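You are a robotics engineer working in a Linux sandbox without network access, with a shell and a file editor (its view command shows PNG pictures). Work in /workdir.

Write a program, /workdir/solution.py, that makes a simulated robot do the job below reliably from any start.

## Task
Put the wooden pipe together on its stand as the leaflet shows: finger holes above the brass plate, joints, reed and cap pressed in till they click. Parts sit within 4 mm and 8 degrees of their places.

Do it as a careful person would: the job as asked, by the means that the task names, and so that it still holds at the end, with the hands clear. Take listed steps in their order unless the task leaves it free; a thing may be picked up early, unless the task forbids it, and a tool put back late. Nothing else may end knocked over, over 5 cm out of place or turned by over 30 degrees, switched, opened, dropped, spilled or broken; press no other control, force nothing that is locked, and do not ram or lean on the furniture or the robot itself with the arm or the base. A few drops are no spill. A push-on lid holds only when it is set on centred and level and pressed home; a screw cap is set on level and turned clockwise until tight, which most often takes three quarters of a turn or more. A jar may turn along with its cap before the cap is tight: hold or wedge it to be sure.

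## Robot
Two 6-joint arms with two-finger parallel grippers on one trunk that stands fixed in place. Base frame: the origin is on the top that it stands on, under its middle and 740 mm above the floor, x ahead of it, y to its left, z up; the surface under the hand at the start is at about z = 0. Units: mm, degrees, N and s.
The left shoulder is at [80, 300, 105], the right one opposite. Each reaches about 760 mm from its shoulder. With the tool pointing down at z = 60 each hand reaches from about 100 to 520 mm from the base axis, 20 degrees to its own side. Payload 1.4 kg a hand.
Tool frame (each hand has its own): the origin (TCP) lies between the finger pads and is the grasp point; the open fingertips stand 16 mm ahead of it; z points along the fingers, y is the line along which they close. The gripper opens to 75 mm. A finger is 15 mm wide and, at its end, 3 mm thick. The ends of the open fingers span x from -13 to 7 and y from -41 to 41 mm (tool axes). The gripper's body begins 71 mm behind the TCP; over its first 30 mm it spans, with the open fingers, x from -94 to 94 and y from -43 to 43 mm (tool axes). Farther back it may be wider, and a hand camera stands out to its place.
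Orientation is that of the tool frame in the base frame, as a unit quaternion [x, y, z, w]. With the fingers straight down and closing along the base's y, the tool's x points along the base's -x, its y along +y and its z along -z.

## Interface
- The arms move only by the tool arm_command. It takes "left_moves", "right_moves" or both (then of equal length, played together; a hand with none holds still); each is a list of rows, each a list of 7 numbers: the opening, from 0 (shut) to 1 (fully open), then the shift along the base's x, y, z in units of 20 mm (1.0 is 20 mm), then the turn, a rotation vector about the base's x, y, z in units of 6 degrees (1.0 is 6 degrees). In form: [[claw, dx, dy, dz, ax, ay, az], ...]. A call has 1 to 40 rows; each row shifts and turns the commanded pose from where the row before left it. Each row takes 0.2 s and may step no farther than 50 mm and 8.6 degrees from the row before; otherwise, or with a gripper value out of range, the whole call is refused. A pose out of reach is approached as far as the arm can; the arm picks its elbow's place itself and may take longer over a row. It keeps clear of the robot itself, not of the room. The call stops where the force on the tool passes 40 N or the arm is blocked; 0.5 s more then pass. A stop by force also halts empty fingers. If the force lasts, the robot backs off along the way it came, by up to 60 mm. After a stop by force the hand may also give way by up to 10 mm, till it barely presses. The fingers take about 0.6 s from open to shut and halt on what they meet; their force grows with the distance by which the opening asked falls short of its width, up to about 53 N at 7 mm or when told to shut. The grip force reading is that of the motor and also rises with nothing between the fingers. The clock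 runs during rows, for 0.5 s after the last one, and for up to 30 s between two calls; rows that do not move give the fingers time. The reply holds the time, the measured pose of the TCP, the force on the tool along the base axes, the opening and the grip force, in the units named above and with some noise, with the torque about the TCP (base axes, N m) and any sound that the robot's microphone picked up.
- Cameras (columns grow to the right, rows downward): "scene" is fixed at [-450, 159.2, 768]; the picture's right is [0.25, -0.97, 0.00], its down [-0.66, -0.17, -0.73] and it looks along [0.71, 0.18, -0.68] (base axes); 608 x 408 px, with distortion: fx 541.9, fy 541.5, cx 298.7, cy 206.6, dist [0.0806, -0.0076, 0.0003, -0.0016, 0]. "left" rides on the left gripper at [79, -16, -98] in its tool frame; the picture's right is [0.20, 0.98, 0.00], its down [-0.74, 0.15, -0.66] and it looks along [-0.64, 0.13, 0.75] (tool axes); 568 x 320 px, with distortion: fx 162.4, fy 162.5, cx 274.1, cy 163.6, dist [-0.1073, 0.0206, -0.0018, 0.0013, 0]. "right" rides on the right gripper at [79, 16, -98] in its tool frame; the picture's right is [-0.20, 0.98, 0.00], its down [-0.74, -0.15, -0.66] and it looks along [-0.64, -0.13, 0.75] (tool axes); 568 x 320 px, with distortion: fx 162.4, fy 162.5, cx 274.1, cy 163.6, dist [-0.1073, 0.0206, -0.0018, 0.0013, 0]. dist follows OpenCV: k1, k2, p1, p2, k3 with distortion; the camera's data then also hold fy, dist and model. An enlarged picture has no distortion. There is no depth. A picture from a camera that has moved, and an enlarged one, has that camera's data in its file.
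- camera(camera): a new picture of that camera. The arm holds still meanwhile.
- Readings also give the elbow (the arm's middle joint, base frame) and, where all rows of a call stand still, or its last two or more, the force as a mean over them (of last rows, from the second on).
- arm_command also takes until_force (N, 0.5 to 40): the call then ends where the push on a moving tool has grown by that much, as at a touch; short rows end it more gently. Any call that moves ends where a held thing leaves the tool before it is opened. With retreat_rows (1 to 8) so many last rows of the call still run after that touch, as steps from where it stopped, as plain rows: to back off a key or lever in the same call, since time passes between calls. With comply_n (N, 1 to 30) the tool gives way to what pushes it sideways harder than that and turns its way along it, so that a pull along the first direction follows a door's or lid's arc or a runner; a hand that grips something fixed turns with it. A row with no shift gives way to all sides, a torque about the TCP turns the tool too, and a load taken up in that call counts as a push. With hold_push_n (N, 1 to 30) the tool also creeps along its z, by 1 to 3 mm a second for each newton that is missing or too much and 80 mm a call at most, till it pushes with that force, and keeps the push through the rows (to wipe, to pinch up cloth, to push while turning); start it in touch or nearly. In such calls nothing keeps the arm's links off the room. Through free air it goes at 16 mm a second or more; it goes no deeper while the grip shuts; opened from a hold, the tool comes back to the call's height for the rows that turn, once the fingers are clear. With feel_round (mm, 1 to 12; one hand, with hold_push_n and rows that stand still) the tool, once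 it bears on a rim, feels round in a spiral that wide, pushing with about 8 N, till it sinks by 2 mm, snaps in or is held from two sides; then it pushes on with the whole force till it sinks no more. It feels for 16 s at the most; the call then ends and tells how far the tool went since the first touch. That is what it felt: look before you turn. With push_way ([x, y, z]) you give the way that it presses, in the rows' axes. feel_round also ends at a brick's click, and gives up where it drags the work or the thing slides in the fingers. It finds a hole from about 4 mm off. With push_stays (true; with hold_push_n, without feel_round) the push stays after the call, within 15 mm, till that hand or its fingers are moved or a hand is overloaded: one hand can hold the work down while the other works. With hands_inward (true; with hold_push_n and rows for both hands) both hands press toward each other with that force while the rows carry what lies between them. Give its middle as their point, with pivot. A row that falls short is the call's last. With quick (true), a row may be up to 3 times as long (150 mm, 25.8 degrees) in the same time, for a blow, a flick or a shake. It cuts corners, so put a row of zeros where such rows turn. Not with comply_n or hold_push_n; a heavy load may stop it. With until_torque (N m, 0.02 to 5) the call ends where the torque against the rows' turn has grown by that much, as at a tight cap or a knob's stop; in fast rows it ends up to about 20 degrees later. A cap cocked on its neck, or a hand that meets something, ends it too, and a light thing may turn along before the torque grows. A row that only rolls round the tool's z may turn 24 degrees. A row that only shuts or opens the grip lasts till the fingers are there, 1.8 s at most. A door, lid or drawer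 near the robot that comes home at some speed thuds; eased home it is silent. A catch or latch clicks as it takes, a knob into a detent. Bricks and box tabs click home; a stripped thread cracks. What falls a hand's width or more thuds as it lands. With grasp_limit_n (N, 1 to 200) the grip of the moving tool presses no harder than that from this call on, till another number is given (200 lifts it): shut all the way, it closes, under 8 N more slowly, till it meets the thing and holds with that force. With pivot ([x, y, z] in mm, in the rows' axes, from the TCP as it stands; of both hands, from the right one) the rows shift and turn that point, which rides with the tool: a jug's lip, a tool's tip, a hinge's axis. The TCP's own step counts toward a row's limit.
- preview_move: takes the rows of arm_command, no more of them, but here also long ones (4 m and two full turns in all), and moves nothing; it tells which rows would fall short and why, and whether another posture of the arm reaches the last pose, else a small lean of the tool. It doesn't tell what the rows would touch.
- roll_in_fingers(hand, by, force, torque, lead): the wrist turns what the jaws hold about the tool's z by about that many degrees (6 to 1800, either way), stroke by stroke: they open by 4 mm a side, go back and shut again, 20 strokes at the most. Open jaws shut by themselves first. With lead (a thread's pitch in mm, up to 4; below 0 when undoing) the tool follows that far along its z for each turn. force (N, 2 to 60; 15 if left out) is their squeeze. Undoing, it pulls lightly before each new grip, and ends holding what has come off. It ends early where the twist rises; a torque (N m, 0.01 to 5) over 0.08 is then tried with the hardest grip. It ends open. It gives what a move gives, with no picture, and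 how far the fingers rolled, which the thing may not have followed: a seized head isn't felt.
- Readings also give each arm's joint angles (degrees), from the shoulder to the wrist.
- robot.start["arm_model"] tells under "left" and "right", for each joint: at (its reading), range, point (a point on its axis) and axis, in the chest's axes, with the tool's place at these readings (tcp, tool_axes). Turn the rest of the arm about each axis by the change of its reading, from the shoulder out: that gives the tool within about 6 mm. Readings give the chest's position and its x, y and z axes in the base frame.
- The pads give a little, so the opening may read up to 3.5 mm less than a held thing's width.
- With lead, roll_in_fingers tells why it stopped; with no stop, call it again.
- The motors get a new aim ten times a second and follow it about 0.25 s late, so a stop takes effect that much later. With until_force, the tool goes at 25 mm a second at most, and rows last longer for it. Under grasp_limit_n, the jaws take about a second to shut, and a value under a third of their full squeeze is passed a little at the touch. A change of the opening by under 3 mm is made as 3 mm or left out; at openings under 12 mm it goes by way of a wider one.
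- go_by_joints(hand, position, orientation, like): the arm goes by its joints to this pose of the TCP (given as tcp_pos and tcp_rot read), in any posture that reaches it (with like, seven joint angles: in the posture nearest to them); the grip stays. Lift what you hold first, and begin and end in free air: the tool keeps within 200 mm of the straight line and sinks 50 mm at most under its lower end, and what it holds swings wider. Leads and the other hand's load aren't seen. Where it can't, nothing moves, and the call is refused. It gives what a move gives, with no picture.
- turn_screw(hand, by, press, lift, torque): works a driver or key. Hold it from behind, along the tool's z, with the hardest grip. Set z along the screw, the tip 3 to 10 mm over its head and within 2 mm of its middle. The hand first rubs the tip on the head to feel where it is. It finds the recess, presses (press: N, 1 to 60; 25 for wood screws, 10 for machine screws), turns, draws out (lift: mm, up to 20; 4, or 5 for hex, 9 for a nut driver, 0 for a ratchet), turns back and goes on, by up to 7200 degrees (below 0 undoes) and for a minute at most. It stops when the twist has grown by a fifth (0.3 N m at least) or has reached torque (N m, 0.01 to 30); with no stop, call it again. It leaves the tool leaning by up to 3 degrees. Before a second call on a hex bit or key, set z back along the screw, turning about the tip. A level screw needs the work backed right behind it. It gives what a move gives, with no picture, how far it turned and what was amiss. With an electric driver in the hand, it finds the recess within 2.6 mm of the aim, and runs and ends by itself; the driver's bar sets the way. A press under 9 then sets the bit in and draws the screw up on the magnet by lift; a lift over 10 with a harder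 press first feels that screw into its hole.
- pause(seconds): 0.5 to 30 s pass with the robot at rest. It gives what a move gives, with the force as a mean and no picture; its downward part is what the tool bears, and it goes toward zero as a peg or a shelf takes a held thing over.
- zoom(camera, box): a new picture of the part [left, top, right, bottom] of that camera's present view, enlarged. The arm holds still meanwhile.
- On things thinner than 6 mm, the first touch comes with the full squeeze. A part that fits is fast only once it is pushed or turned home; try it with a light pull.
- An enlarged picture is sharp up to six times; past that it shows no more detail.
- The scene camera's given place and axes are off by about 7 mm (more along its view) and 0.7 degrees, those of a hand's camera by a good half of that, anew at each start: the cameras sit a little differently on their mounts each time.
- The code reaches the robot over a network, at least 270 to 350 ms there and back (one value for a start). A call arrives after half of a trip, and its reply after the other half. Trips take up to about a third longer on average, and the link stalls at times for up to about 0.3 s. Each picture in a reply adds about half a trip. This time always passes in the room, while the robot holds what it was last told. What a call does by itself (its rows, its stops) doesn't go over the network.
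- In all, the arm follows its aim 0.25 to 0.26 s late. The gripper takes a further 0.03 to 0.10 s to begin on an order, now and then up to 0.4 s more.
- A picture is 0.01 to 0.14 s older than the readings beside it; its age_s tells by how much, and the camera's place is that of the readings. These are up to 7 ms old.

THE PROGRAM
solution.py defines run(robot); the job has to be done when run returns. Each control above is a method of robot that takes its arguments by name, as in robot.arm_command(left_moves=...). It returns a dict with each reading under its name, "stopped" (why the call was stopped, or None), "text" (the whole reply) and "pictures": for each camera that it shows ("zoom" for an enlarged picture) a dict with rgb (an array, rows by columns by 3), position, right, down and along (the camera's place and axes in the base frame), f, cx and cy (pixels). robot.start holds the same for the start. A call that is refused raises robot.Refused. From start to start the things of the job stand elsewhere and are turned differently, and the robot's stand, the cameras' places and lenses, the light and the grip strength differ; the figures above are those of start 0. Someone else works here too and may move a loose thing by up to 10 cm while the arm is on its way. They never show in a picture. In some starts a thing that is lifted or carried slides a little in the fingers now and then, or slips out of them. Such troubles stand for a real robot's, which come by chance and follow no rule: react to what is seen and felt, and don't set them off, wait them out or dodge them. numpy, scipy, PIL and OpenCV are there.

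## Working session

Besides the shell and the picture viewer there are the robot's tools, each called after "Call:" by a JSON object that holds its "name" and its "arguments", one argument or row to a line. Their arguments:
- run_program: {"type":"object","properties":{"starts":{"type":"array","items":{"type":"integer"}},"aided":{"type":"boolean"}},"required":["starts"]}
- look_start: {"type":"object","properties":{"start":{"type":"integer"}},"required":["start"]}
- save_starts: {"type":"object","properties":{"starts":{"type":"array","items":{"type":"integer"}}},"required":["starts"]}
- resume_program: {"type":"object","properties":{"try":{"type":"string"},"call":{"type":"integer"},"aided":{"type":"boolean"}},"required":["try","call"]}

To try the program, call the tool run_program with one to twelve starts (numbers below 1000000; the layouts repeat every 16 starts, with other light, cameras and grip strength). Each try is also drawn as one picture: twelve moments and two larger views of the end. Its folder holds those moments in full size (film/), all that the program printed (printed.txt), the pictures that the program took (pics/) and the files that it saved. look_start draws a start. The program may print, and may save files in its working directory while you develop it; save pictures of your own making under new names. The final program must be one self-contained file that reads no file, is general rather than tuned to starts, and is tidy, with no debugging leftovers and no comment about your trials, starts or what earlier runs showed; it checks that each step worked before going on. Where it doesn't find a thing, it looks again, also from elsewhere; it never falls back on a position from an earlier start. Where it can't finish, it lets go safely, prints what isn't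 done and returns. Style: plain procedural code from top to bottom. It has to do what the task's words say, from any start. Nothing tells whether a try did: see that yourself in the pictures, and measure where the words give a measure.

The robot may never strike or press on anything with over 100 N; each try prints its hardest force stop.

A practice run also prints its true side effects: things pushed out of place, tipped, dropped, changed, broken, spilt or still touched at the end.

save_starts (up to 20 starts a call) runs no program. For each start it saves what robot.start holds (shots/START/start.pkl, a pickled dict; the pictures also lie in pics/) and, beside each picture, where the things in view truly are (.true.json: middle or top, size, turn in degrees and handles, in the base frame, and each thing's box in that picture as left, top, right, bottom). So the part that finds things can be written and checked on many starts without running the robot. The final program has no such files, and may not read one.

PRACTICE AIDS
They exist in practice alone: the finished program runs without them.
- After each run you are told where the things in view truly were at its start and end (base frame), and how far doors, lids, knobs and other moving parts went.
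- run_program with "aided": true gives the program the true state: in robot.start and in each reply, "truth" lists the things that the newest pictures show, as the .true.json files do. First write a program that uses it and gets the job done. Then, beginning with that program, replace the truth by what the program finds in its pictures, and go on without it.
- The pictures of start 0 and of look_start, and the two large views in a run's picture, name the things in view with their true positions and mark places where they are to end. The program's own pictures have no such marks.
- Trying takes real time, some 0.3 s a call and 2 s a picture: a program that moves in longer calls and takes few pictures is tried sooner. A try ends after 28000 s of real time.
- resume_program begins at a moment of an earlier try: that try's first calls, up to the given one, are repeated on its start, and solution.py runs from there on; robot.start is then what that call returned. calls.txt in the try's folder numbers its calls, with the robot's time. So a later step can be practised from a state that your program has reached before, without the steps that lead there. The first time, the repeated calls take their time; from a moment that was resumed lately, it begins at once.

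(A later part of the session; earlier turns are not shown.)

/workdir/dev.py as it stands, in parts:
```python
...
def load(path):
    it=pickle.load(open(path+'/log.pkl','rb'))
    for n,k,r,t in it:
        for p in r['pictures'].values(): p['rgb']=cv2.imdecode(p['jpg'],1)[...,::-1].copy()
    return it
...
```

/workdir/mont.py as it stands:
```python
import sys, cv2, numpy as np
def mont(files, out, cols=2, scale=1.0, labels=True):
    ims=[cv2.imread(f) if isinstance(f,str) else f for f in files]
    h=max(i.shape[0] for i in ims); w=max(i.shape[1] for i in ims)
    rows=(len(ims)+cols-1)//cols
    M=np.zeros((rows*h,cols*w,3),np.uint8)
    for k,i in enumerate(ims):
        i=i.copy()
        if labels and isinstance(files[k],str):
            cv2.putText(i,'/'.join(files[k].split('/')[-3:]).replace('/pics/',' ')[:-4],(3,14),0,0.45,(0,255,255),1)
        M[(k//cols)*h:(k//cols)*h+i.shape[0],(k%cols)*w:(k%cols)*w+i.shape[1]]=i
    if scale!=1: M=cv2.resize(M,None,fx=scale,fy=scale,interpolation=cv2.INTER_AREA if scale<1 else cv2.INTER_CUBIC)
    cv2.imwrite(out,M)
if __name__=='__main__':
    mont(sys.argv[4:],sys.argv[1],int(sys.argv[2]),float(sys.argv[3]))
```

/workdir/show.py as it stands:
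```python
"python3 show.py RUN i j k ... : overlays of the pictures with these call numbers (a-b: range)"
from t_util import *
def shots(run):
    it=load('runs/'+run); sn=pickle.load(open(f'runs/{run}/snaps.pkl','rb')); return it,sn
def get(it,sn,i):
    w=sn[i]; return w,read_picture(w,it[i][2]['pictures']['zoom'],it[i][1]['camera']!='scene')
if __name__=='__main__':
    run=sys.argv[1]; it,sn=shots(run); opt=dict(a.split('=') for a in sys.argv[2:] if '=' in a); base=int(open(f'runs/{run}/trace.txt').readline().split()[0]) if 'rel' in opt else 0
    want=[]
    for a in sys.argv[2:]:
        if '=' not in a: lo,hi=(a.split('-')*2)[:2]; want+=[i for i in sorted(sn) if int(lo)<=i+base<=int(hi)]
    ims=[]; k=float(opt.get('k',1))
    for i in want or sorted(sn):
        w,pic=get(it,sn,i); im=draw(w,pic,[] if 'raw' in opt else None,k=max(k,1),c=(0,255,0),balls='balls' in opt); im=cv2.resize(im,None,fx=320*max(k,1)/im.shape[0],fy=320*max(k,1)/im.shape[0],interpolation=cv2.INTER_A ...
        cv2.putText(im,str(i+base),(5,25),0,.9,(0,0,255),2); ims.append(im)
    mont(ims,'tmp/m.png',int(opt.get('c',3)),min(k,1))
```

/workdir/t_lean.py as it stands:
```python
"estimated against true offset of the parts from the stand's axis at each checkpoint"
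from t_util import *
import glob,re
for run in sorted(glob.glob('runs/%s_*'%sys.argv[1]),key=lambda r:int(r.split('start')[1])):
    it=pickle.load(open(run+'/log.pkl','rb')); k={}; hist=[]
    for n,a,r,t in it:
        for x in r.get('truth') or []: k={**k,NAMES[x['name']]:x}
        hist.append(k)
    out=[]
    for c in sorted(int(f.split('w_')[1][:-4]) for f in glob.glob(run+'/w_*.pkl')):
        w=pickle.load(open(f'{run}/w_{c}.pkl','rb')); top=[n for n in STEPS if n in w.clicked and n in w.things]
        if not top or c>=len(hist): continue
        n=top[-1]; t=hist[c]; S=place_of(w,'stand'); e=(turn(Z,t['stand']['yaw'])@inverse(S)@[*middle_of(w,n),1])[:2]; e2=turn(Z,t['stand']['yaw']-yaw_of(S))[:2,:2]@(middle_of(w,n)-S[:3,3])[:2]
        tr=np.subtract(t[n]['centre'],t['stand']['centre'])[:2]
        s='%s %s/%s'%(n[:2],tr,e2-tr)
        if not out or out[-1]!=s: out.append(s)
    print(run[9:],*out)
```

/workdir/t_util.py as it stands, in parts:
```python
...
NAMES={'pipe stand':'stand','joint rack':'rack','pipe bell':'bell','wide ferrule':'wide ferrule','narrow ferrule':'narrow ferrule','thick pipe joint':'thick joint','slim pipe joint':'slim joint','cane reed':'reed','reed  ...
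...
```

Call:
{"name": "save_starts", "arguments": {
  "starts": [200,201,202,203,204,205,206,207,208,209,210,211,212,213,214,215,216,217,25,34]
}}

```text
shots/200: start.pkl, pics/000_scene.true.json, pics/000_right.true.json, pics/000_left.true.json
shots/201: start.pkl, pics/000_scene.true.json, pics/000_right.true.json, pics/000_left.true.json
shots/202: start.pkl, pics/000_scene.true.json, pics/000_right.true.json, pics/000_left.true.json
shots/203: start.pkl, pics/000_scene.true.json, pics/000_right.true.json, pics/000_left.true.json
shots/204: start.pkl, pics/000_scene.true.json, pics/000_right.true.json, pics/000_left.true.json
shots/205: start.pkl, pics/000_scene.true.json, pics/000_right.true.json, pics/000_left.true.json
shots/206: start.pkl, pics/000_scene.true.json, pics/000_right.true.json, pics/000_left.true.json
shots/207: start.pkl, pics/000_scene.true.json, pics/000_right.true.json, pics/000_left.true.json
shots/208: start.pkl, pics/000_scene.true.json, pics/000_right.true.json, pics/000_left.true.json
shots/209: start.pkl, pics/000_scene.true.json, pics/000_right.true.json, pics/000_left.true.json
shots/210: start.pkl, pics/000_scene.true.json, pics/000_right.true.json, pics/000_left.true.json
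shots/211: start.pkl, pics/000_scene.true.json, pics/000_right.true.json, pics/000_left.true.json
shots/212: start.pkl, pics/000_scene.true.json, pics/000_right.true.json, pics/000_left.true.json
shots/213: start.pkl, pics/000_scene.true.json, pics/000_right.true.json, pics/000_left.true.json
shots/214: start.pkl, pics/000_scene.true.json, pics/000_right.true.json, pics/000_left.true.json
shots/215: start.pkl, pics/000_scene.true.json, pics/000_right.true.json, pics/000_left.true.json
shots/216: start.pkl, pics/000_scene.true.json, pics/000_right.true.json, pics/000_left.true.json
shots/217: start.pkl, pics/000_scene.true.json, pics/000_right.true.json, pics/000_left.true.json
shots/25: start.pkl, pics/000_scene.true.json, pics/000_right.true.json, pics/000_left.true.json
shots/34: start.pkl, pics/000_scene.true.json, pics/000_right.true.json, pics/000_left.true.json
```

```bash
cd /workdir && export OMP_NUM_THREADS=1; cat t_slip.py; python3 t_slip.py 013 015 018 019 2>&1 | cut -c1-260; ls t_first.py t_det.py t_col.py t_tone.py; cat t_first.py; cat t_col.py
```

```text
from t_util import *
import glob
for run in sorted([r for a in sys.argv[1:] for r in glob.glob('runs/%s_*'%a)],key=lambda r:int(r.split('start')[1])):
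    try: it=pickle.load(open(run+'/log.pkl','rb'))
    except: continue
    k={}; rel=None; lifts=0
    for i,(n,a,r,t) in enumerate(it):
        tr={NAMES[x['name']]:x for x in r.get('truth') or []}; k.update(tr)
        if 'reed' in tr and 'slim joint' in tr: rel=wrap(tr['reed']['yaw']-tr['slim joint']['yaw'],180)
        if n=='arm_command' and 'grasp_limit_n' in a: tg=r['t']; h=[x for x in a if x.endswith('_moves')][0][:-6]; pg=np.array(r[h+'_tcp_pos']); lifts+=1; wd=r[h+'_width']
        if 'left the tool' in (r.get('text') or ''):
            row=int(r['text'].split('stopped in row ')[1].split()[0]); R=np.array(a[h+'_moves']); p=np.array(r[h+'_tcp_pos'])
            print('  ',run[5:],'call',i,'grip#',lifts,'w',wd,'t-since-grip %.1f'%(r['t']-tg),'row',row,'/',len(R),'from',pg,'at',p,'v %.0f mm/s %.0f deg/s'%(np.linalg.norm(R[row-1,1:4])*100,np.linalg.norm(R[row-1,4:])*30),'thud' in r['text'])
    print(run[5:],'reed-slim yaw',rel,'grips',lifts)
013_start0 reed-slim yaw -29.0 grips 19
013_start1 reed-slim yaw 35.0 grips 7
   015_start1 call 227 grip# 3 w 26.6 t-since-grip 2.0 row 7 / 7 from [ 223.6  448.3   21.1] at [ 224.9  448.5   56.1] v 29 mm/s 0 deg/s False
015_start1 reed-slim yaw 35.0 grips 12
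013_start2 reed-slim yaw -13.0 grips 25
015_start2 reed-slim yaw 0.0 grips 28
013_start3 reed-slim yaw -8.0 grips 20
013_start4 reed-slim yaw 9.0 grips 26
013_start5 reed-slim yaw 0.0 grips 18
013_start6 reed-slim yaw 6.0 grips 16
   013_start7 call 335 grip# 9 w 22.2 t-since-grip 6.7 row 9 / 19 from [ 494.9 -492.0   72.1] at [ 470.9 -326.7  233.2] v 138 mm/s 25 deg/s True
013_start7 reed-slim yaw 5.0 grips 21
013_start8 reed-slim yaw 32.0 grips 0
015_start8 reed-slim yaw -4.0 grips 20
013_start9 reed-slim yaw -10.0 grips 20
015_start9 reed-slim yaw -1.0 grips 23
013_start10 reed-slim yaw 22.0 grips 20
013_start11 reed-slim yaw 41.0 grips 18
015_start12 reed-slim yaw 0.0 grips 17
   015_start13 call 151 grip# 3 w 32.7 t-since-grip 2.5 row 7 / 7 from [ 172.1 -144.1   20.6] at [ 172.4 -143.8   61.9] v 29 mm/s 0 deg/s False
   015_start13 call 213 grip# 5 w 26.7 t-since-grip 6.8 row 10 / 22 from [ 402.0 -339.2   18.0] at [ 362.5 -332.7  181.1] v 93 mm/s 36 deg/s False
015_start13 reed-slim yaw 35.0 grips 11
015_start14 reed-slim yaw 53.0 grips 16
015_start15 reed-slim yaw 0.0 grips 21
018_start16 reed-slim yaw 1.0 grips 15
018_start17 reed-slim yaw 1.0 grips 19
   018_start18 call 687 grip# 17 w 23.0 t-since-grip 10.1 row 26 / 26 from [ 226.6  386.0   20.8] at [ 306.5  304.2   56.9] v 37 mm/s 25 deg/s False
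   018_start18 call 711 grip# 18 w 22.6 t-since-grip 7.4 row 12 / 32 from [ 409.4  374.4   20.4] at [ 432.7  411.3  151.9] v 37 mm/s 20 deg/s True
018_start18 reed-slim yaw 3.0 grips 18
018_start19 reed-slim yaw -11.0 grips 16
   018_start20 call 95 grip# 1 w 31.8 t-since-grip 6.0 row 6 / 8 from [ 389.9  621.3   51.2] at [ 303.4  503.9  141.9] v 160 mm/s 6 deg/s False
018_start20 reed-slim yaw 2.0 grips 15
   018_start21 call 624 grip# 12 w 22.6 t-since-grip 42.2 row 32 / 32 from [ 252.7 -239.2   22.3] at [ 260.0 -238.2   68.1] v 31 mm/s 19 deg/s False
018_start21 reed-slim yaw 1.0 grips 15
   018_start22 call 105 grip# 1 w 32.1 t-since-grip 2.2 row 7 / 7 from [ 351.1 -214.5   42.6] at [ 350.8 -213.6   81.5] v 29 mm/s 0 deg/s False
018_start22 reed-slim yaw -2.0 grips 18
018_start23 reed-slim yaw 17.0 grips 16
019_start24 reed-slim yaw -1.0 grips 17
019_start25 reed-slim yaw 35.0 grips 2
   019_start26 call 445 grip# 9 w 22.4 t-since-grip 7.8 row 13 / 25 from [ 496.2 -447.5   81.0] at [ 527.7 -358.6  261.7] v 37 mm/s 20 deg/s True
019_start26 reed-slim yaw -3.0 grips 19
019_start27 reed-slim yaw -1.0 grips 14
   018_start28 call 388 grip# 7 w 27.3 t-since-grip 2.4 row 7 / 7 from [ 218.0  436.8   22.0] at [ 219.2  437.0   61.7] v 29 mm/s 0 deg/s False
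018_start28 reed-slim yaw -6.0 grips 12
018_start29 reed-slim yaw 1.0 grips 17
018_start30 reed-slim yaw -2.0 grips 18
018_start31 reed-slim yaw 2.0 grips 15
019_start34 reed-slim yaw None grips 0
019_start35 reed-slim yaw 1.0 grips 21
   019_start36 call 87 grip# 1 w 32.2 t-since-grip 5.2 row 5 / 8 from [ 390.4  621.8   51.1] at [ 324.7  530.3  137.5] v 175 mm/s 6 deg/s False
   019_start36 call 647 grip# 14 w 8.0 t-since-grip 89.8 row 6 / 20 from [ 150.3  142.7   50.0] at [ 310.4  111.7  140.7] v 28 mm/s 22 deg/s True
019_start36 reed-slim yaw -49.0 grips 14
019_start37 reed-slim yaw 2.0 grips 16
019_start39 reed-slim yaw -3.0 grips 17
019_start44 reed-slim yaw -3.0 grips 15
019_start45 reed-slim yaw 2.0 grips 12
   019_start46 call 297 grip# 6 w 27.0 t-since-grip 1.8 row 6 / 7 from [ 143.2 -240.4   20.1] at [ 144.3 -240.9   47.6] v 29 mm/s 0 deg/s False
   019_start46 call 549 grip# 14 w 7.9 t-since-grip 7.2 row 14 / 26 from [ 292.8 -534.0   50.8] at [ 404.7 -275.6  267.8] v 108 mm/s 19 deg/s True
019_start46 reed-slim yaw -9.0 grips 14
t_col.py
t_det.py
t_first.py
t_tone.py
"each early hand picture as the first one: are the kept outlines right?"
from t_util import *
import glob,copy,time,harness
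from multiprocessing import Pool
class Fake: pass
def build():
    D=[]
    for run in sorted(glob.glob('runs/01[3-9]_*')):
        if run.endswith('013_start8'): continue
        it=load(run); ck=min(int(f.split('w_')[1][:-4]) for f in glob.glob(run+'/w_*.pkl')); wf=pickle.load(open(f'{run}/w_{ck}.pkl','rb'))
        scene=[i for i,x in enumerate(it[:4]) if x[0]=='zoom' and x[1]['camera']=='scene'][-1]
        pics=[r['pictures']['zoom'] for n,a,r,t in it[:ck] if n=='zoom' and a['camera']!='scene'][:8]
        D.append((run[5:],it[0][2],it[scene][2]['pictures']['zoom'],pics,wf))
    pickle.dump(D,open('tmp/first.pkl','wb'))
def judge(w,wf,pic,fit):
    name=[n for n,k in w.things.items() if k==fit.spot][0]; e=expect(wf,pic,spot_of(wf,name))[0]; pts=shown_edges(wf,pic,name,e)[0]
    if len(pts)<5: return name,99
    a=pixels(pic,carry(e,pts)); b=pixels(pic,carry(fit.seen,outline(name,inverse(fit.seen)[:3,3],1)[0]))
    return name,np.percentile(np.linalg.norm(a[:,None]-b,axis=2).min(1),85)
def work(d):
    run,start,scene,pics,wf=d; R=Fake(); R.start=start; w0=begin(R,wf.hand); w0.robot=None; out=[]
    discover(w0,read_picture(w0,scene,False),["leaflet","stand","rack","bell"]); rng=np.random.default_rng(1)
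    for k,raw in enumerate(pics):
      for rep in range(REPS):
        w=copy.deepcopy(w0); pic=read_picture(w,raw,True); n=len(w.sightings)
        if rep: w.errors=w.errors.copy(); w.errors[3:6]=wf.errors[3:6]+rng.normal(0,1.3,3)*ERROR_SPREAD[3:6]
        t=time.process_time(); observe(w,pic); t=time.process_time()-t
        J=[judge(w,wf,pic,f) for f in w.sightings[n:]]; im=None
        if (not J or any(x>4.5 for n_,x in J)) and rep<2:
            im=draw(wf,pic,c=(0,200,0))
            for f,(nm,x) in zip(w.sightings[n:],J): draw(w,pic,[nm],im=im,seen=f.seen,c=(0,0,255))
            cv2.putText(im,'%s %d %d '%(run[9:],k,rep)+' '.join('%s %.0f q%.2f s%.2f'%(nm[:3],x,quality(f),f.share) for f,(nm,x) in zip(w.sightings[n:],J)),(3,20),0,.6,(255,0,0),2)
        out.append((run,k,rep,J,t,im))
    return out
REPS=3
if __name__=='__main__':
    if 'build' in sys.argv: build()
    with Pool(2) as p: R=sum(p.map(work,pickle.load(open('tmp/first.pkl','rb'))),[])
    for name in('leaflet','stand','rack','bell'):
        e=np.array([x for r in R for n,x in r[3] if n==name]); print(name,'kept',len(e),'wrong',(e>4.5).sum())
    bad=[r for r in R if any(x>4.5 for n,x in r[3])]; print(len(R),'cases; wrong',len(bad),'empty',sum(not r[3] for r in R),'t %.2f'%np.mean([r[4] for r in R]))
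    for r in bad[:0]: print(r[:3],[(n,round(float(x))) for n,x in r[3]])
    mont([r[5] for r in bad if r[5] is not None][:12],'tmp/m.png',3,1); mont([r[5] for r in R if not r[3] and r[5] is not None and r[2]==0][:12],'tmp/a.png',3,1)
from t_util import *
from multiprocessing import Pool
W=pickle.load(open('tmp/W.pkl','rb'))
def undist(p,k=1):
    K=np.array([[p['f'],0,p['cx']],[0,p['fy'],p['cy']],[0,0,1]]); N=np.array([[p['f'],0,p['cx']],[0,p['f'],p['cy']],[0,0,1]])
    return {**p,'rgb':cv2.undistort(p['rgb'],K,p['dist'],None,N)}
def work(s):
    w=W[s]; w.opening=75; it=load(f'runs/005_start{s}'); z=[r['pictures']['zoom'] for n,k,r,t in it if n=='zoom' and t=='pose']; out=[]; rng=np.random.default_rng(0)
    T=truth(s).get('thick joint')
    if T is not None:
        best=None
        for a in (0,90,180,270):
            c=carry(T,[[0,0,53.5]])[0]; note(w,'thick joint',shift(*c)@turn(Z,a)@shift(*-c)@T,(1,1,1,1,1,1)); sc=[]
            for p in z[::2]:
                pic=read_picture(w,p,True); f=fit_outline(w,pic,'thick joint',*expect(w,pic,spot_of(w,'thick joint')))
                if f: sc.append(f.score)
            if sc and(best is None or np.mean(sc)>best[0]): best=(np.mean(sc),w.things['thick joint'])
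        if best: w.things['thick joint']=best[1]
        else: del w.things['thick joint']
    for p in z:
        pic=read_picture(w,p,True); V=shades(pic); C=camera_of(w,pic.joints); B=robot_balls(w,pic.joints,75); B=B[np.linalg.norm(B[:,:3]-C[:3,3],axis=1)>B[:,3]+15]
        for n in w.things:
            for c,pts in SHAPES[n].paint+[('halo',SHAPES[n].halo)]:
                pw=carry(place_of(w,n),pts); uv=pixels(pic,carry(inverse(C),pw)); k=within(pic,uv)&in_sight(w,n,pw,C[:3,3],B)
                if c=='halo':
                    if n not in('stand','cap','wide ferrule'): continue
                    c='table'
                if k.any(): out+=[(c,n,v) for v in sample(V,uv[k])]
    return s,w,out
if __name__=='__main__':
    with Pool(2) as pool: R=pool.map(work,list(W))
    pickle.dump({s:w for s,w,o in R},open('tmp/W.pkl','wb'))
    O=sum([o for s,w,o in R],[]); pickle.dump(O,open('tmp/col.pkl','wb')); np.set_printoptions(precision=2)
    ims=[]
    for c,n in sorted(set(o[:2] for o in O)):
        v=np.array([o[2] for o in O if o[:2]==(c,n)]); print(c,n,len(v),*np.percentile(v,[5,25,50,75,95],axis=0).T)
```

Call:
{"name": "save_starts", "arguments": {
  "starts": [218,219,220,221,222,223,224,225,226,227,228,229,230,231,232,233,234,235,236,237]
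}}

```text
shots/218: start.pkl, pics/000_scene.true.json, pics/000_right.true.json, pics/000_left.true.json
shots/219: start.pkl, pics/000_scene.true.json, pics/000_right.true.json, pics/000_left.true.json
shots/220: start.pkl, pics/000_scene.true.json, pics/000_right.true.json, pics/000_left.true.json
shots/221: start.pkl, pics/000_scene.true.json, pics/000_right.true.json, pics/000_left.true.json
shots/222: start.pkl, pics/000_scene.true.json, pics/000_right.true.json, pics/000_left.true.json
shots/223: start.pkl, pics/000_scene.true.json, pics/000_right.true.json, pics/000_left.true.json
shots/224: start.pkl, pics/000_scene.true.json, pics/000_right.true.json, pics/000_left.true.json
shots/225: start.pkl, pics/000_scene.true.json, pics/000_right.true.json, pics/000_left.true.json
shots/226: start.pkl, pics/000_scene.true.json, pics/000_right.true.json, pics/000_left.true.json
shots/227: start.pkl, pics/000_scene.true.json, pics/000_right.true.json, pics/000_left.true.json
shots/228: start.pkl, pics/000_scene.true.json, pics/000_right.true.json, pics/000_left.true.json
shots/229: start.pkl, pics/000_scene.true.json, pics/000_right.true.json, pics/000_left.true.json
shots/230: start.pkl, pics/000_scene.true.json, pics/000_right.true.json, pics/000_left.true.json
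shots/231: start.pkl, pics/000_scene.true.json, pics/000_right.true.json, pics/000_left.true.json
shots/232: start.pkl, pics/000_scene.true.json, pics/000_right.true.json, pics/000_left.true.json
shots/233: start.pkl, pics/000_scene.true.json, pics/000_right.true.json, pics/000_left.true.json
shots/234: start.pkl, pics/000_scene.true.json, pics/000_right.true.json, pics/000_left.true.json
shots/235: start.pkl, pics/000_scene.true.json, pics/000_right.true.json, pics/000_left.true.json
shots/236: start.pkl, pics/000_scene.true.json, pics/000_right.true.json, pics/000_left.true.json
shots/237: start.pkl, pics/000_scene.true.json, pics/000_right.true.json, pics/000_left.true.json
```

Call:
{"name": "save_starts", "arguments": {
  "starts": [238,239,240,241,242,243,244,245,246,247,248,249,250,251,252,253,254,255,256,257]
}}

```text
shots/238: start.pkl, pics/000_scene.true.json, pics/000_right.true.json, pics/000_left.true.json
shots/239: start.pkl, pics/000_scene.true.json, pics/000_right.true.json, pics/000_left.true.json
shots/240: start.pkl, pics/000_scene.true.json, pics/000_right.true.json, pics/000_left.true.json
shots/241: start.pkl, pics/000_scene.true.json, pics/000_right.true.json, pics/000_left.true.json
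shots/242: start.pkl, pics/000_scene.true.json, pics/000_right.true.json, pics/000_left.true.json
shots/243: start.pkl, pics/000_scene.true.json, pics/000_right.true.json, pics/000_left.true.json
shots/244: start.pkl, pics/000_scene.true.json, pics/000_right.true.json, pics/000_left.true.json
shots/245: start.pkl, pics/000_scene.true.json, pics/000_right.true.json, pics/000_left.true.json
shots/246: start.pkl, pics/000_scene.true.json, pics/000_right.true.json, pics/000_left.true.json
shots/247: start.pkl, pics/000_scene.true.json, pics/000_right.true.json, pics/000_left.true.json
shots/248: start.pkl, pics/000_scene.true.json, pics/000_right.true.json, pics/000_left.true.json
shots/249: start.pkl, pics/000_scene.true.json, pics/000_right.true.json, pics/000_left.true.json
shots/250: start.pkl, pics/000_scene.true.json, pics/000_right.true.json, pics/000_left.true.json
shots/251: start.pkl, pics/000_scene.true.json, pics/000_right.true.json, pics/000_left.true.json
shots/252: start.pkl, pics/000_scene.true.json, pics/000_right.true.json, pics/000_left.true.json
shots/253: start.pkl, pics/000_scene.true.json, pics/000_right.true.json, pics/000_left.true.json
shots/254: start.pkl, pics/000_scene.true.json, pics/000_right.true.json, pics/000_left.true.json
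shots/255: start.pkl, pics/000_scene.true.json, pics/000_right.true.json, pics/000_left.true.json
shots/256: start.pkl, pics/000_scene.true.json, pics/000_right.true.json, pics/000_left.true.json
shots/257: start.pkl, pics/000_scene.true.json, pics/000_right.true.json, pics/000_left.true.json
```

Call:
{"name": "save_starts", "arguments": {
  "starts": [258,259,260,261,262,263,264,265,266,267,268,269,270,271,272,273,274,275,276,277]
}}

```text
shots/258: start.pkl, pics/000_scene.true.json, pics/000_right.true.json, pics/000_left.true.json
shots/259: start.pkl, pics/000_scene.true.json, pics/000_right.true.json, pics/000_left.true.json
shots/260: start.pkl, pics/000_scene.true.json, pics/000_right.true.json, pics/000_left.true.json
shots/261: start.pkl, pics/000_scene.true.json, pics/000_right.true.json, pics/000_left.true.json
shots/262: start.pkl, pics/000_scene.true.json, pics/000_right.true.json, pics/000_left.true.json
shots/263: start.pkl, pics/000_scene.true.json, pics/000_right.true.json, pics/000_left.true.json
shots/264: start.pkl, pics/000_scene.true.json, pics/000_right.true.json, pics/000_left.true.json
shots/265: start.pkl, pics/000_scene.true.json, pics/000_right.true.json, pics/000_left.true.json
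shots/266: start.pkl, pics/000_scene.true.json, pics/000_right.true.json, pics/000_left.true.json
shots/267: start.pkl, pics/000_scene.true.json, pics/000_right.true.json, pics/000_left.true.json
shots/268: start.pkl, pics/000_scene.true.json, pics/000_right.true.json, pics/000_left.true.json
shots/269: start.pkl, pics/000_scene.true.json, pics/000_right.true.json, pics/000_left.true.json
shots/270: start.pkl, pics/000_scene.true.json, pics/000_right.true.json, pics/000_left.true.json
shots/271: start.pkl, pics/000_scene.true.json, pics/000_right.true.json, pics/000_left.true.json
shots/272: start.pkl, pics/000_scene.true.json, pics/000_right.true.json, pics/000_left.true.json
shots/273: start.pkl, pics/000_scene.true.json, pics/000_right.true.json, pics/000_left.true.json
shots/274: start.pkl, pics/000_scene.true.json, pics/000_right.true.json, pics/000_left.true.json
shots/275: start.pkl, pics/000_scene.true.json, pics/000_right.true.json, pics/000_left.true.json
shots/276: start.pkl, pics/000_scene.true.json, pics/000_right.true.json, pics/000_left.true.json
shots/277: start.pkl, pics/000_scene.true.json, pics/000_right.true.json, pics/000_left.true.json
```

Call:
{"name": "save_starts", "arguments": {
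  "starts": [278,279,280,281,282,283,284,285,286,287,288,289,290,291,292,293,294,295,296,297]
}}

```text
shots/278: start.pkl, pics/000_scene.true.json, pics/000_right.true.json, pics/000_left.true.json
shots/279: start.pkl, pics/000_scene.true.json, pics/000_right.true.json, pics/000_left.true.json
shots/280: start.pkl, pics/000_scene.true.json, pics/000_right.true.json, pics/000_left.true.json
shots/281: start.pkl, pics/000_scene.true.json, pics/000_right.true.json, pics/000_left.true.json
shots/282: start.pkl, pics/000_scene.true.json, pics/000_right.true.json, pics/000_left.true.json
shots/283: start.pkl, pics/000_scene.true.json, pics/000_right.true.json, pics/000_left.true.json
shots/284: start.pkl, pics/000_scene.true.json, pics/000_right.true.json, pics/000_left.true.json
shots/285: start.pkl, pics/000_scene.true.json, pics/000_right.true.json, pics/000_left.true.json
shots/286: start.pkl, pics/000_scene.true.json, pics/000_right.true.json, pics/000_left.true.json
shots/287: start.pkl, pics/000_scene.true.json, pics/000_right.true.json, pics/000_left.true.json
shots/288: start.pkl, pics/000_scene.true.json, pics/000_right.true.json, pics/000_left.true.json
shots/289: start.pkl, pics/000_scene.true.json, pics/000_right.true.json, pics/000_left.true.json
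shots/290: start.pkl, pics/000_scene.true.json, pics/000_right.true.json, pics/000_left.true.json
shots/291: start.pkl, pics/000_scene.true.json, pics/000_right.true.json, pics/000_left.true.json
shots/292: start.pkl, pics/000_scene.true.json, pics/000_right.true.json, pics/000_left.true.json
shots/293: start.pkl, pics/000_scene.true.json, pics/000_right.true.json, pics/000_left.true.json
shots/294: start.pkl, pics/000_scene.true.json, pics/000_right.true.json, pics/000_left.true.json
shots/295: start.pkl, pics/000_scene.true.json, pics/000_right.true.json, pics/000_left.true.json
shots/296: start.pkl, pics/000_scene.true.json, pics/000_right.true.json, pics/000_left.true.json
shots/297: start.pkl, pics/000_scene.true.json, pics/000_right.true.json, pics/000_left.true.json
```

```bash
cd /workdir && awk '/fit_part\(reed/{p=1} p' runs/019_start36/trace.txt | grep -v "go_look\|observe" | sed 's/  */ /g' | cut -c1-150 | awk '/left the tool/{print; exit} {print}' | tail -n +22 | grep -v "recheck.*surprise" | head -90
```

```text
 554 839.7 holes thick joint 359 1.25 0.88 3
 554 839.7 holes at -0.89 yaw 21.69 stand -48.28
 555 839.7 holes thick joint 176 0.00 0.47 3
 555 839.7 yaws [22.6 21.7] stand -48.29
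 555 839.7 fetch(reed)
 555 839.7 locate(reed)
 555 839.7 inspect(reed)
 557 847.8 travel([-39.4 -2.5 114.9 65.4 1.4 26.1]) -> True
 560 851.0 travel([-76.0 -11.7 118.1 65.9 -1.4 -10.1]) -> True
 561 851.0 twins reed 3.59 3.09 1.96 2.03 2.28 3.12
 561 851.0 -> True
 561 851.0 -> True
 561 851.0 plan reed -6.27 pick -1.42 put -3.97 spin 165 az 15 tilt 45.00 roll 0 h 21 feasible 29 10
 561 851.0 stroke(reed,-30.00)
 561 851.0 stroke -30.00 1.45 az 15 tilt 0.00
 561 851.0 take(reed,T[-1.0 -0.3 33.5])
 564 857.0 travel([-66.5 -11.0 121.8 67.7 2.2 22.1]) -> True
 570 864.5 gripped 8.00 [-0.4 1.2 -0.9 -0.1 0.0 0.0]
 570 864.5 -> True
 574 870.2 turned [ 0.1 -0.4 0.4 0.0 -0.2 -0.1] F [ 1.1 -1.8 0.4]
 576 874.2 -> True
 576 874.2 locate(reed)
 576 874.2 inspect(reed)
 578 876.4 travel([-54.3 -12.3 118.6 71.8 13.0 49.6]) -> True
 581 880.0 travel([-67.0 -7.3 119.8 60.8 10.8 -3.6]) -> True
 582 880.0 twins reed 3.46 2.35 1.95 1.77 1.59 2.20
 582 880.0 -> True
 582 880.0 -> True
 582 880.0 plan reed -5.39 pick -1.42 put -3.97 spin 195 az 15 tilt 45.00 roll 0 h 21 feasible 37 10
 582 880.0 bring(reed,<ns>)
 582 880.0 take(reed,T[ 7.9 2.1 31.7])
 585 887.4 travel([-17.3 -27.7 140.5 72.1 46.8 102.4]) -> True
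 593 897.5 gripped 8.00 [ 0.8 1.2 0.5 0.1 -0.5 -0.2]
 593 897.5 -> True
 594 899.8 forget(reed)
 594 899.8 locate(reed)
 594 899.8 locate(rack)
 594 899.8 inspect(rack)
 596 902.4 travel([-23.6 -28.9 129.2 77.2 21.8 79.3]) -> True
 599 906.9 travel([-49.3 -29.3 129.5 62.8 16.3 -16.7]) -> True
 600 906.9 -> True
 600 906.9 -> True
 600 906.9 search({..},[144.3 139.0 -21.5],120,14)
 602 914.1 travel([-70.5 -16.2 108.5 77.7 10.5 101.1]) -> True
 603 914.1 seek reed 0.93 0.55 0.17 0.30 1.00 T[91.2 33.5 4.8]
 605 923.0 travel([-35.6 -11.2 93.3 80.3 9.4 -27.2]) -> True
 606 923.0 seek reed 0.94 0.49 0.17 0.41 1.00 T[348.7 85.2 4.8]
 608 927.9 travel([-75.1 -8.0 106.9 78.6 2.5 -13.2]) -> True
 609 927.9 seek reed 1.17 0.58 0.34 0.36 1.00 T[122.4 75.3 11.0]
 609 927.9 -> True
 609 927.9 inspect(reed)
 611 932.0 travel([-59.0 2.8 106.9 65.3 3.4 29.7]) -> True
 612 932.0 recheck reed hand FAIL 0.08 0.11 179
 614 935.3 travel([-78.9 6.4 107.7 61.8 -5.6 -16.3]) -> True
 615 935.3 recheck reed hand FAIL 0.06 0.12 216
 617 938.1 travel([-76.5 -4.0 112.2 62.1 -5.4 0.9]) -> True
 618 938.1 recheck reed hand FAIL 0.04 0.08 171
 618 938.1 -> False
 618 938.1 forget(reed)
 618 938.1 locate(rack)
 618 938.1 inspect(rack)
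 620 942.0 travel([-23.4 -8.5 119.6 67.5 2.1 29.8]) -> True
 623 945.8 travel([-78.2 -11.8 118.7 70.1 -2.5 -7.0]) -> True
 624 945.8 -> True
 624 945.8 -> True
 624 945.8 search({..},[122.4 75.3 11.0],240,14)
 626 952.5 travel([ -64.0 -21.1 116.0 67.2 -11.6 -103.7]) -> True
 627 952.5 seek reed 1.20 0.63 0.20 0.53 1.00 T[236.1 87.5 11.0]
 627 952.5 -> True
 627 952.5 inspect(reed)
 629 961.4 travel([-57.8 -12.0 117.1 54.8 2.6 62.4]) -> True
 630 961.4 recheck reed hand FAIL 0.07 0.12 223
 632 965.1 travel([-68.0 12.0 100.9 57.8 0.1 9.4]) -> True
 633 965.1 recheck reed hand FAIL 0.08 0.10 180
 635 968.0 travel([-55.9 6.4 108.2 52.3 -1.7 16.6]) -> True
 636 968.0 recheck reed hand FAIL 0.11 0.20 175
 636 968.0 -> False
 636 968.0 forget(reed)
 636 968.0 locate(rack)
 636 968.0 inspect(rack)
 638 972.5 travel([-18.6 -13.0 123.1 68.9 1.7 36.0]) -> True
 641 976.2 travel([-79.7 -12.8 121.5 69.0 1.6 -14.2]) -> True
 642 976.2 -> True
 642 976.2 -> True
 642 976.2 search({..},[236.1 87.4 11.0],360,14)
 644 983.5 travel([-36.2 3.0 93.6 78.7 -3.2 -99.8]) -> True
 645 983.5 seek reed 1.25 0.67 0.31 0.39 1.00 T[310.1 138.3 11.0]
 645 983.5 -> True
 645 983.5 inspect(reed)
 647 987.3 TEXT heard: thud
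```

```bash
cd /workdir && export OMP_NUM_THREADS=1; python3 t_ry2.py 019 2>&1 | cut -c1-250; python3 t_off.py 019 2>&1| cut -c1-400; python3 t_lean.py 019 2>&1 | cut -c1-200 | tail -14
```

```text
019_start24 87 -71 -0 GRIP(t52 askew -15->-14) 0h 1h SNAP 1 -0 -1
019_start26 -0 -1 1 0 GRIP(t53 askew -15->-15) 0h 1h 2h 1h SNAP 1 -0 1
019_start27 33 32 -1 -0 GRIP(t45 askew 15->15) -0h 0h -1h -0h 0h SNAP 0 -0 -1
019_start35 2 0 -0 GRIP(t45 askew 15->15) -0h 0h -0h 0h SNAP 0 -0
019_start36 -2 -1 GRIP(t0 askew 14->14) 1 GRIP(t45 askew 16->15) 36 60 30 44 23 -15 -51 -58 -17 79 -2 -1 -2
019_start37 -1 GRIP(t53 askew -16->-16) -1h -0h SNAP -0 -1 -0
019_start39 4 0 -0 0 GRIP(t45 askew 15->16) 1h SNAP 1 0 -0
019_start44 -13 -2 -1 GRIP(t45 askew 14->17) 2h 1h SNAP -0 0
019_start45 -0 -1 -0 GRIP(t45 askew 15->16) 1h 0h 1h SNAP 0 -1
019_start46 23 -0 GRIP(t53 askew -15->-14) 1h 0 1 0
bell 11 mean [ 0.3 -0.2] sd [ 1.0  0.9] 
wide ferrule 10 mean [-0.1 -0.1] sd [ 0.9  0.6] 
thick joint 11 mean [ 0.2  0.7] sd [ 1.1  0.9] 019/37:-3,-1!
narrow ferrule 10 mean [-0.0 -0.5] sd [ 1.1  1.3] 019/24:2,-2
slim joint 10 mean [ 0.1 -0.2] sd [ 0.6  0.7] 
reed 8 mean [ 0.4 -0.5] sd [ 1.2  0.9] 
cap143 8 mean [-0.2 -0.3] sd [ 0.9  1.0] 019/24:1,-0 019/26:-1,0 019/27:-0,-1 019/35:-2,-1 019/37:0,-1 019/39:0,2 019/44:1,-0 019/45:-1,-1
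cap113 8 mean [-0.3 -0.5] sd [ 1.3  0.8] 019/26:-1,-1 019/27:-2,0 019/35:-2,-1 019/37:1,-1 019/39:2,1 019/44:0,-1 019/45:-1,-2
start24 th [ 0.0 -2.0]/[ 0.8 -0.2] th [ 0.0 -2.0]/[ 0.9 -0.0] th [ 0.0 -2.0]/[ 0.4 -0.3] th [ 1.0 -1.0]/[-0.7 -1.1] th [ 2.0 -1.0]/[-1.5 -1.1] sl [ 1.0 -1.0]/[ 1.1  0.0] sl [ 1.0 -1.0]/[ 1.1 -0.0] re 
start25
start26 th [ 1.0  0.0]/[ 0.4  0.1] th [ 1.0  0.0]/[ 0.4  0.2] th [ 1.0  0.0]/[ 0.3 -0.4] th [ 1.0  0.0]/[ 0.3 -0.7] th [ 1.0  0.0]/[ 0.2 -0.2] sl [ 1.0 -1.0]/[ 1.1  0.6] re [ 2.0 -1.0]/[ 0.1  0.8] re 
start27 th [-1.0  2.0]/[-0.6 -0.9] th [-1.0  2.0]/[-0.6 -0.7] th [-1.0  2.0]/[-0.8 -1.1] th [ 0.0  2.0]/[-1.6 -0.9] sl [-3.0  2.0]/[ 0.2  0.6] sl [-3.0  2.0]/[ 0.1  0.6] re [-3.0  2.0]/[-0.9 -0.9] re 
start34
start35 th [ 0.0  0.0]/[-1.2  0.5] th [ 0.0  0.0]/[-1.1  0.6] th [ 0.0  0.0]/[-1.1  0.4] th [ 1.0  0.0]/[-1.8 -0.2] th [ 1.0 -1.0]/[-1.1  0.6] sl [-1.0 -1.0]/[-1.1  0.5] sl [ 1.0 -2.0]/[-3.2  1.5] re 
start36 th [ 1.0  1.0]/[-0.1 -0.0] th [ 1.0  1.0]/[-0.3  0.0] th [ 1.0  1.0]/[-0.2  0.1] th [ 1.0  1.0]/[-0.2  0.2] sl [ 2.0  0.0]/[ 1.1  1.7] sl [ 1.0  1.0]/[ 1.9  0.1]
start37 th [-1.0  0.0]/[-0.6  0.4] th [-1.0  0.0]/[-0.6  0.7] th [-1.0  0.0]/[-0.6  0.6] th [-1.0 -1.0]/[-0.3  1.7] th [-1.0 -1.0]/[-0.2  1.8] sl [-5.0  2.0]/[ 1.2  1.5] sl [-2.0  1.0]/[-1.9  2.5] re 
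start39 th [ 3.0  0.0]/[ 0.4  0.7] th [ 3.0  0.0]/[ 0.1  1.2] th [ 2.0  1.0]/[-0.2  0.8] th [ 2.0  1.0]/[-0.3  0.8] sl [ 1.0  0.0]/[ 1.8  0.7] sl [ 2.0  0.0]/[ 0.7  0.7] re [ 5.0  3.0]/[ 1.0  0.1] re 
start44 th [ 0.0 -1.0]/[-0.4  0.3] th [ 0.0 -1.0]/[-0.3  0.2] th [ 0.0 -1.0]/[-0.4  0.4] th [ 0.0  0.0]/[-0.4 -0.6] th [ 0.0  0.0]/[-0.3 -0.4] sl [ 0.0  0.0]/[ 0.5  1.1] sl [ 0.0  0.0]/[ 0.4  1.1] re 
start45 th [ 0.0  0.0]/[-0.4  0.8] th [ 0.0  0.0]/[-0.7  0.8] th [ 0.0  0.0]/[-0.6  0.7] th [ 1.0  0.0]/[-1.4  0.7] th [ 1.0  0.0]/[-1.3  0.5] sl [-1.0  1.0]/[-0.5 -0.5] sl [-1.0  1.0]/[-0.6 -0.5] re 
start46 th [ 1.0 -2.0]/[ 0.6  0.5] th [ 1.0 -2.0]/[ 0.5  0.6] th [ 1.0 -1.0]/[ 0.3 -0.4] th [ 1.0  0.0]/[ 0.4 -0.7] th [ 1.0  0.0]/[ 0.5 -0.7] sl [ 2.0 -2.0]/[ 0.1 -0.1] sl [ 2.0 -2.0]/[-0.1 -0.2] sl 
```

```bash
cd /workdir && export OMP_NUM_THREADS=1; cat t_tr.py; python3 - <<'EOF'
from t_util import *
it=pickle.load(open('runs/019_start36/log.pkl','rb'))
for i in list(range(590,600))+[602,605,644,647]:
    n,a,r,t=it[i]; tr={NAMES[x['name']]:x for x in r.get('truth') or []}
    print(i,n,r.get('t'),r.get('left_tcp_pos'),r.get('left_width'),r.get('left_grasp_force'),r.get('left_ft_force'),{k:tr['reed'][k] for k in('centre','yaw','tilt')} if 'reed' in tr else '', tr['rack']['centre'] if 'rack' in tr else '')
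EOF
python3 show.py 019_start36 586-587 597-603 c=3 k=1
```

```text
"python3 t_tr.py RUN lo hi name name..: truth call by call"
from t_util import *
run,lo,hi,*names=sys.argv[1:]; it=pickle.load(open('runs/'+run+'/log.pkl','rb')); last=None
for i,(n,a,r,t) in enumerate(it):
    tr={NAMES[x['name']]:x for x in r.get('truth') or []}
    if int(lo)<=i<=int(hi):
        s=' | '.join('%s %s t%s'%(m[:4],np.array(tr[m]['centre']).astype(int),tr[m]['tilt']) for m in tr if any(m.startswith(x) for x in names)); h=[x[:-6] for x in a if x.endswith('_moves')]
        if s!=last or (h and n=='arm_command'): print(i,n[:4],s,*([r[h[0]+'_tcp_pos'],r[h[0]+'_ft_force'],len(a[h[0]+'_moves']),(r['stopped'] or '')[:60]] if h and n=='arm_command' else []))
        last=s
590 arm_command 893.7 [149.2, 141.1, 48.8] 24.8 0.1 [1.0, 0.7, 1.0] {'centre': [146.0, 144.0, 33.0], 'yaw': -129.0, 'tilt': 0} [156.0, 200.0, 12.0]
591 arm_command 894.9 [149.2, 141.6, 48.6] 24.8 0.1 [1.0, -1.5, 0.0] {'centre': [146.0, 144.0, 33.0], 'yaw': -129.0, 'tilt': 0} [156.0, 200.0, 12.0]
592 arm_command 896.0 [150.0, 142.2, 49.7] 24.8 0.1 [-0.8, -0.1, 0.0] {'centre': [146.0, 144.0, 33.0], 'yaw': -129.0, 'tilt': 0} [156.0, 200.0, 12.0]
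593 arm_command 897.5 [150.3, 142.7, 50.0] 8.0 53.0 [-1.7, -0.9, 0.4] {'centre': [146.0, 144.0, 33.0], 'yaw': -128.0, 'tilt': 2} [154.0, 201.0, 12.0]
594 arm_command 899.8 [151.8, 141.1, 89.6] 0.0 52.9 [0.1, 0.3, -1.3] {'centre': [146.0, 142.0, 51.0], 'yaw': -116.0, 'tilt': 3} [154.0, 201.0, 12.0]
595 preview_move None None None None None {'centre': [146.0, 142.0, 52.0], 'yaw': -116.0, 'tilt': 3} [154.0, 201.0, 12.0]
596 arm_command 902.4 [189.2, 221.5, 106.2] 0.0 52.8 [0.8, -0.1, 0.8] {'centre': [184.0, 235.0, 71.0], 'yaw': -104.0, 'tilt': 27} [154.0, 201.0, 12.0]
597 zoom None None None None None {'centre': [184.0, 235.0, 71.0], 'yaw': -104.0, 'tilt': 27} [154.0, 201.0, 12.0]
598 preview_move None None None None None {'centre': [184.0, 235.0, 71.0], 'yaw': -104.0, 'tilt': 27} [154.0, 201.0, 12.0]
599 arm_command 906.9 [130.2, 132.0, 119.2] 0.0 52.9 [0.0, -1.7, 1.5] {'centre': [116.0, 135.0, 85.0], 'yaw': -47.0, 'tilt': 40} [154.0, 201.0, 12.0]
602 arm_command 914.1 [156.2, 71.7, 168.7] 0.0 53.3 [-0.4, 2.1, -0.6] {'centre': [174.0, 83.0, 133.0], 'yaw': -162.0, 'tilt': 38} [154.0, 201.0, 12.0]
605 arm_command 923.0 [228.2, 122.0, 223.6] 0.0 52.8 [2.3, -0.6, 1.7] {'centre': [216.0, 120.0, 190.0], 'yaw': -17.0, 'tilt': 38} [154.0, 201.0, 12.0]
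644 arm_command 983.5 [293.4, 86.3, 160.2] 0.0 49.0 [-1.7, 1.5, -1.3] {'centre': [294.0, 81.0, 123.0], 'yaw': 68.0, 'tilt': 31} [154.0, 201.0, 12.0]
647 arm_command 987.3 [310.4, 111.7, 140.7] 0.0 40.6 [1.9, -2.0, 1.1] {'centre': [235.0, 13.0, 5.0], 'yaw': -28.0, 'tilt': 90} [154.0, 201.0, 12.0]
```

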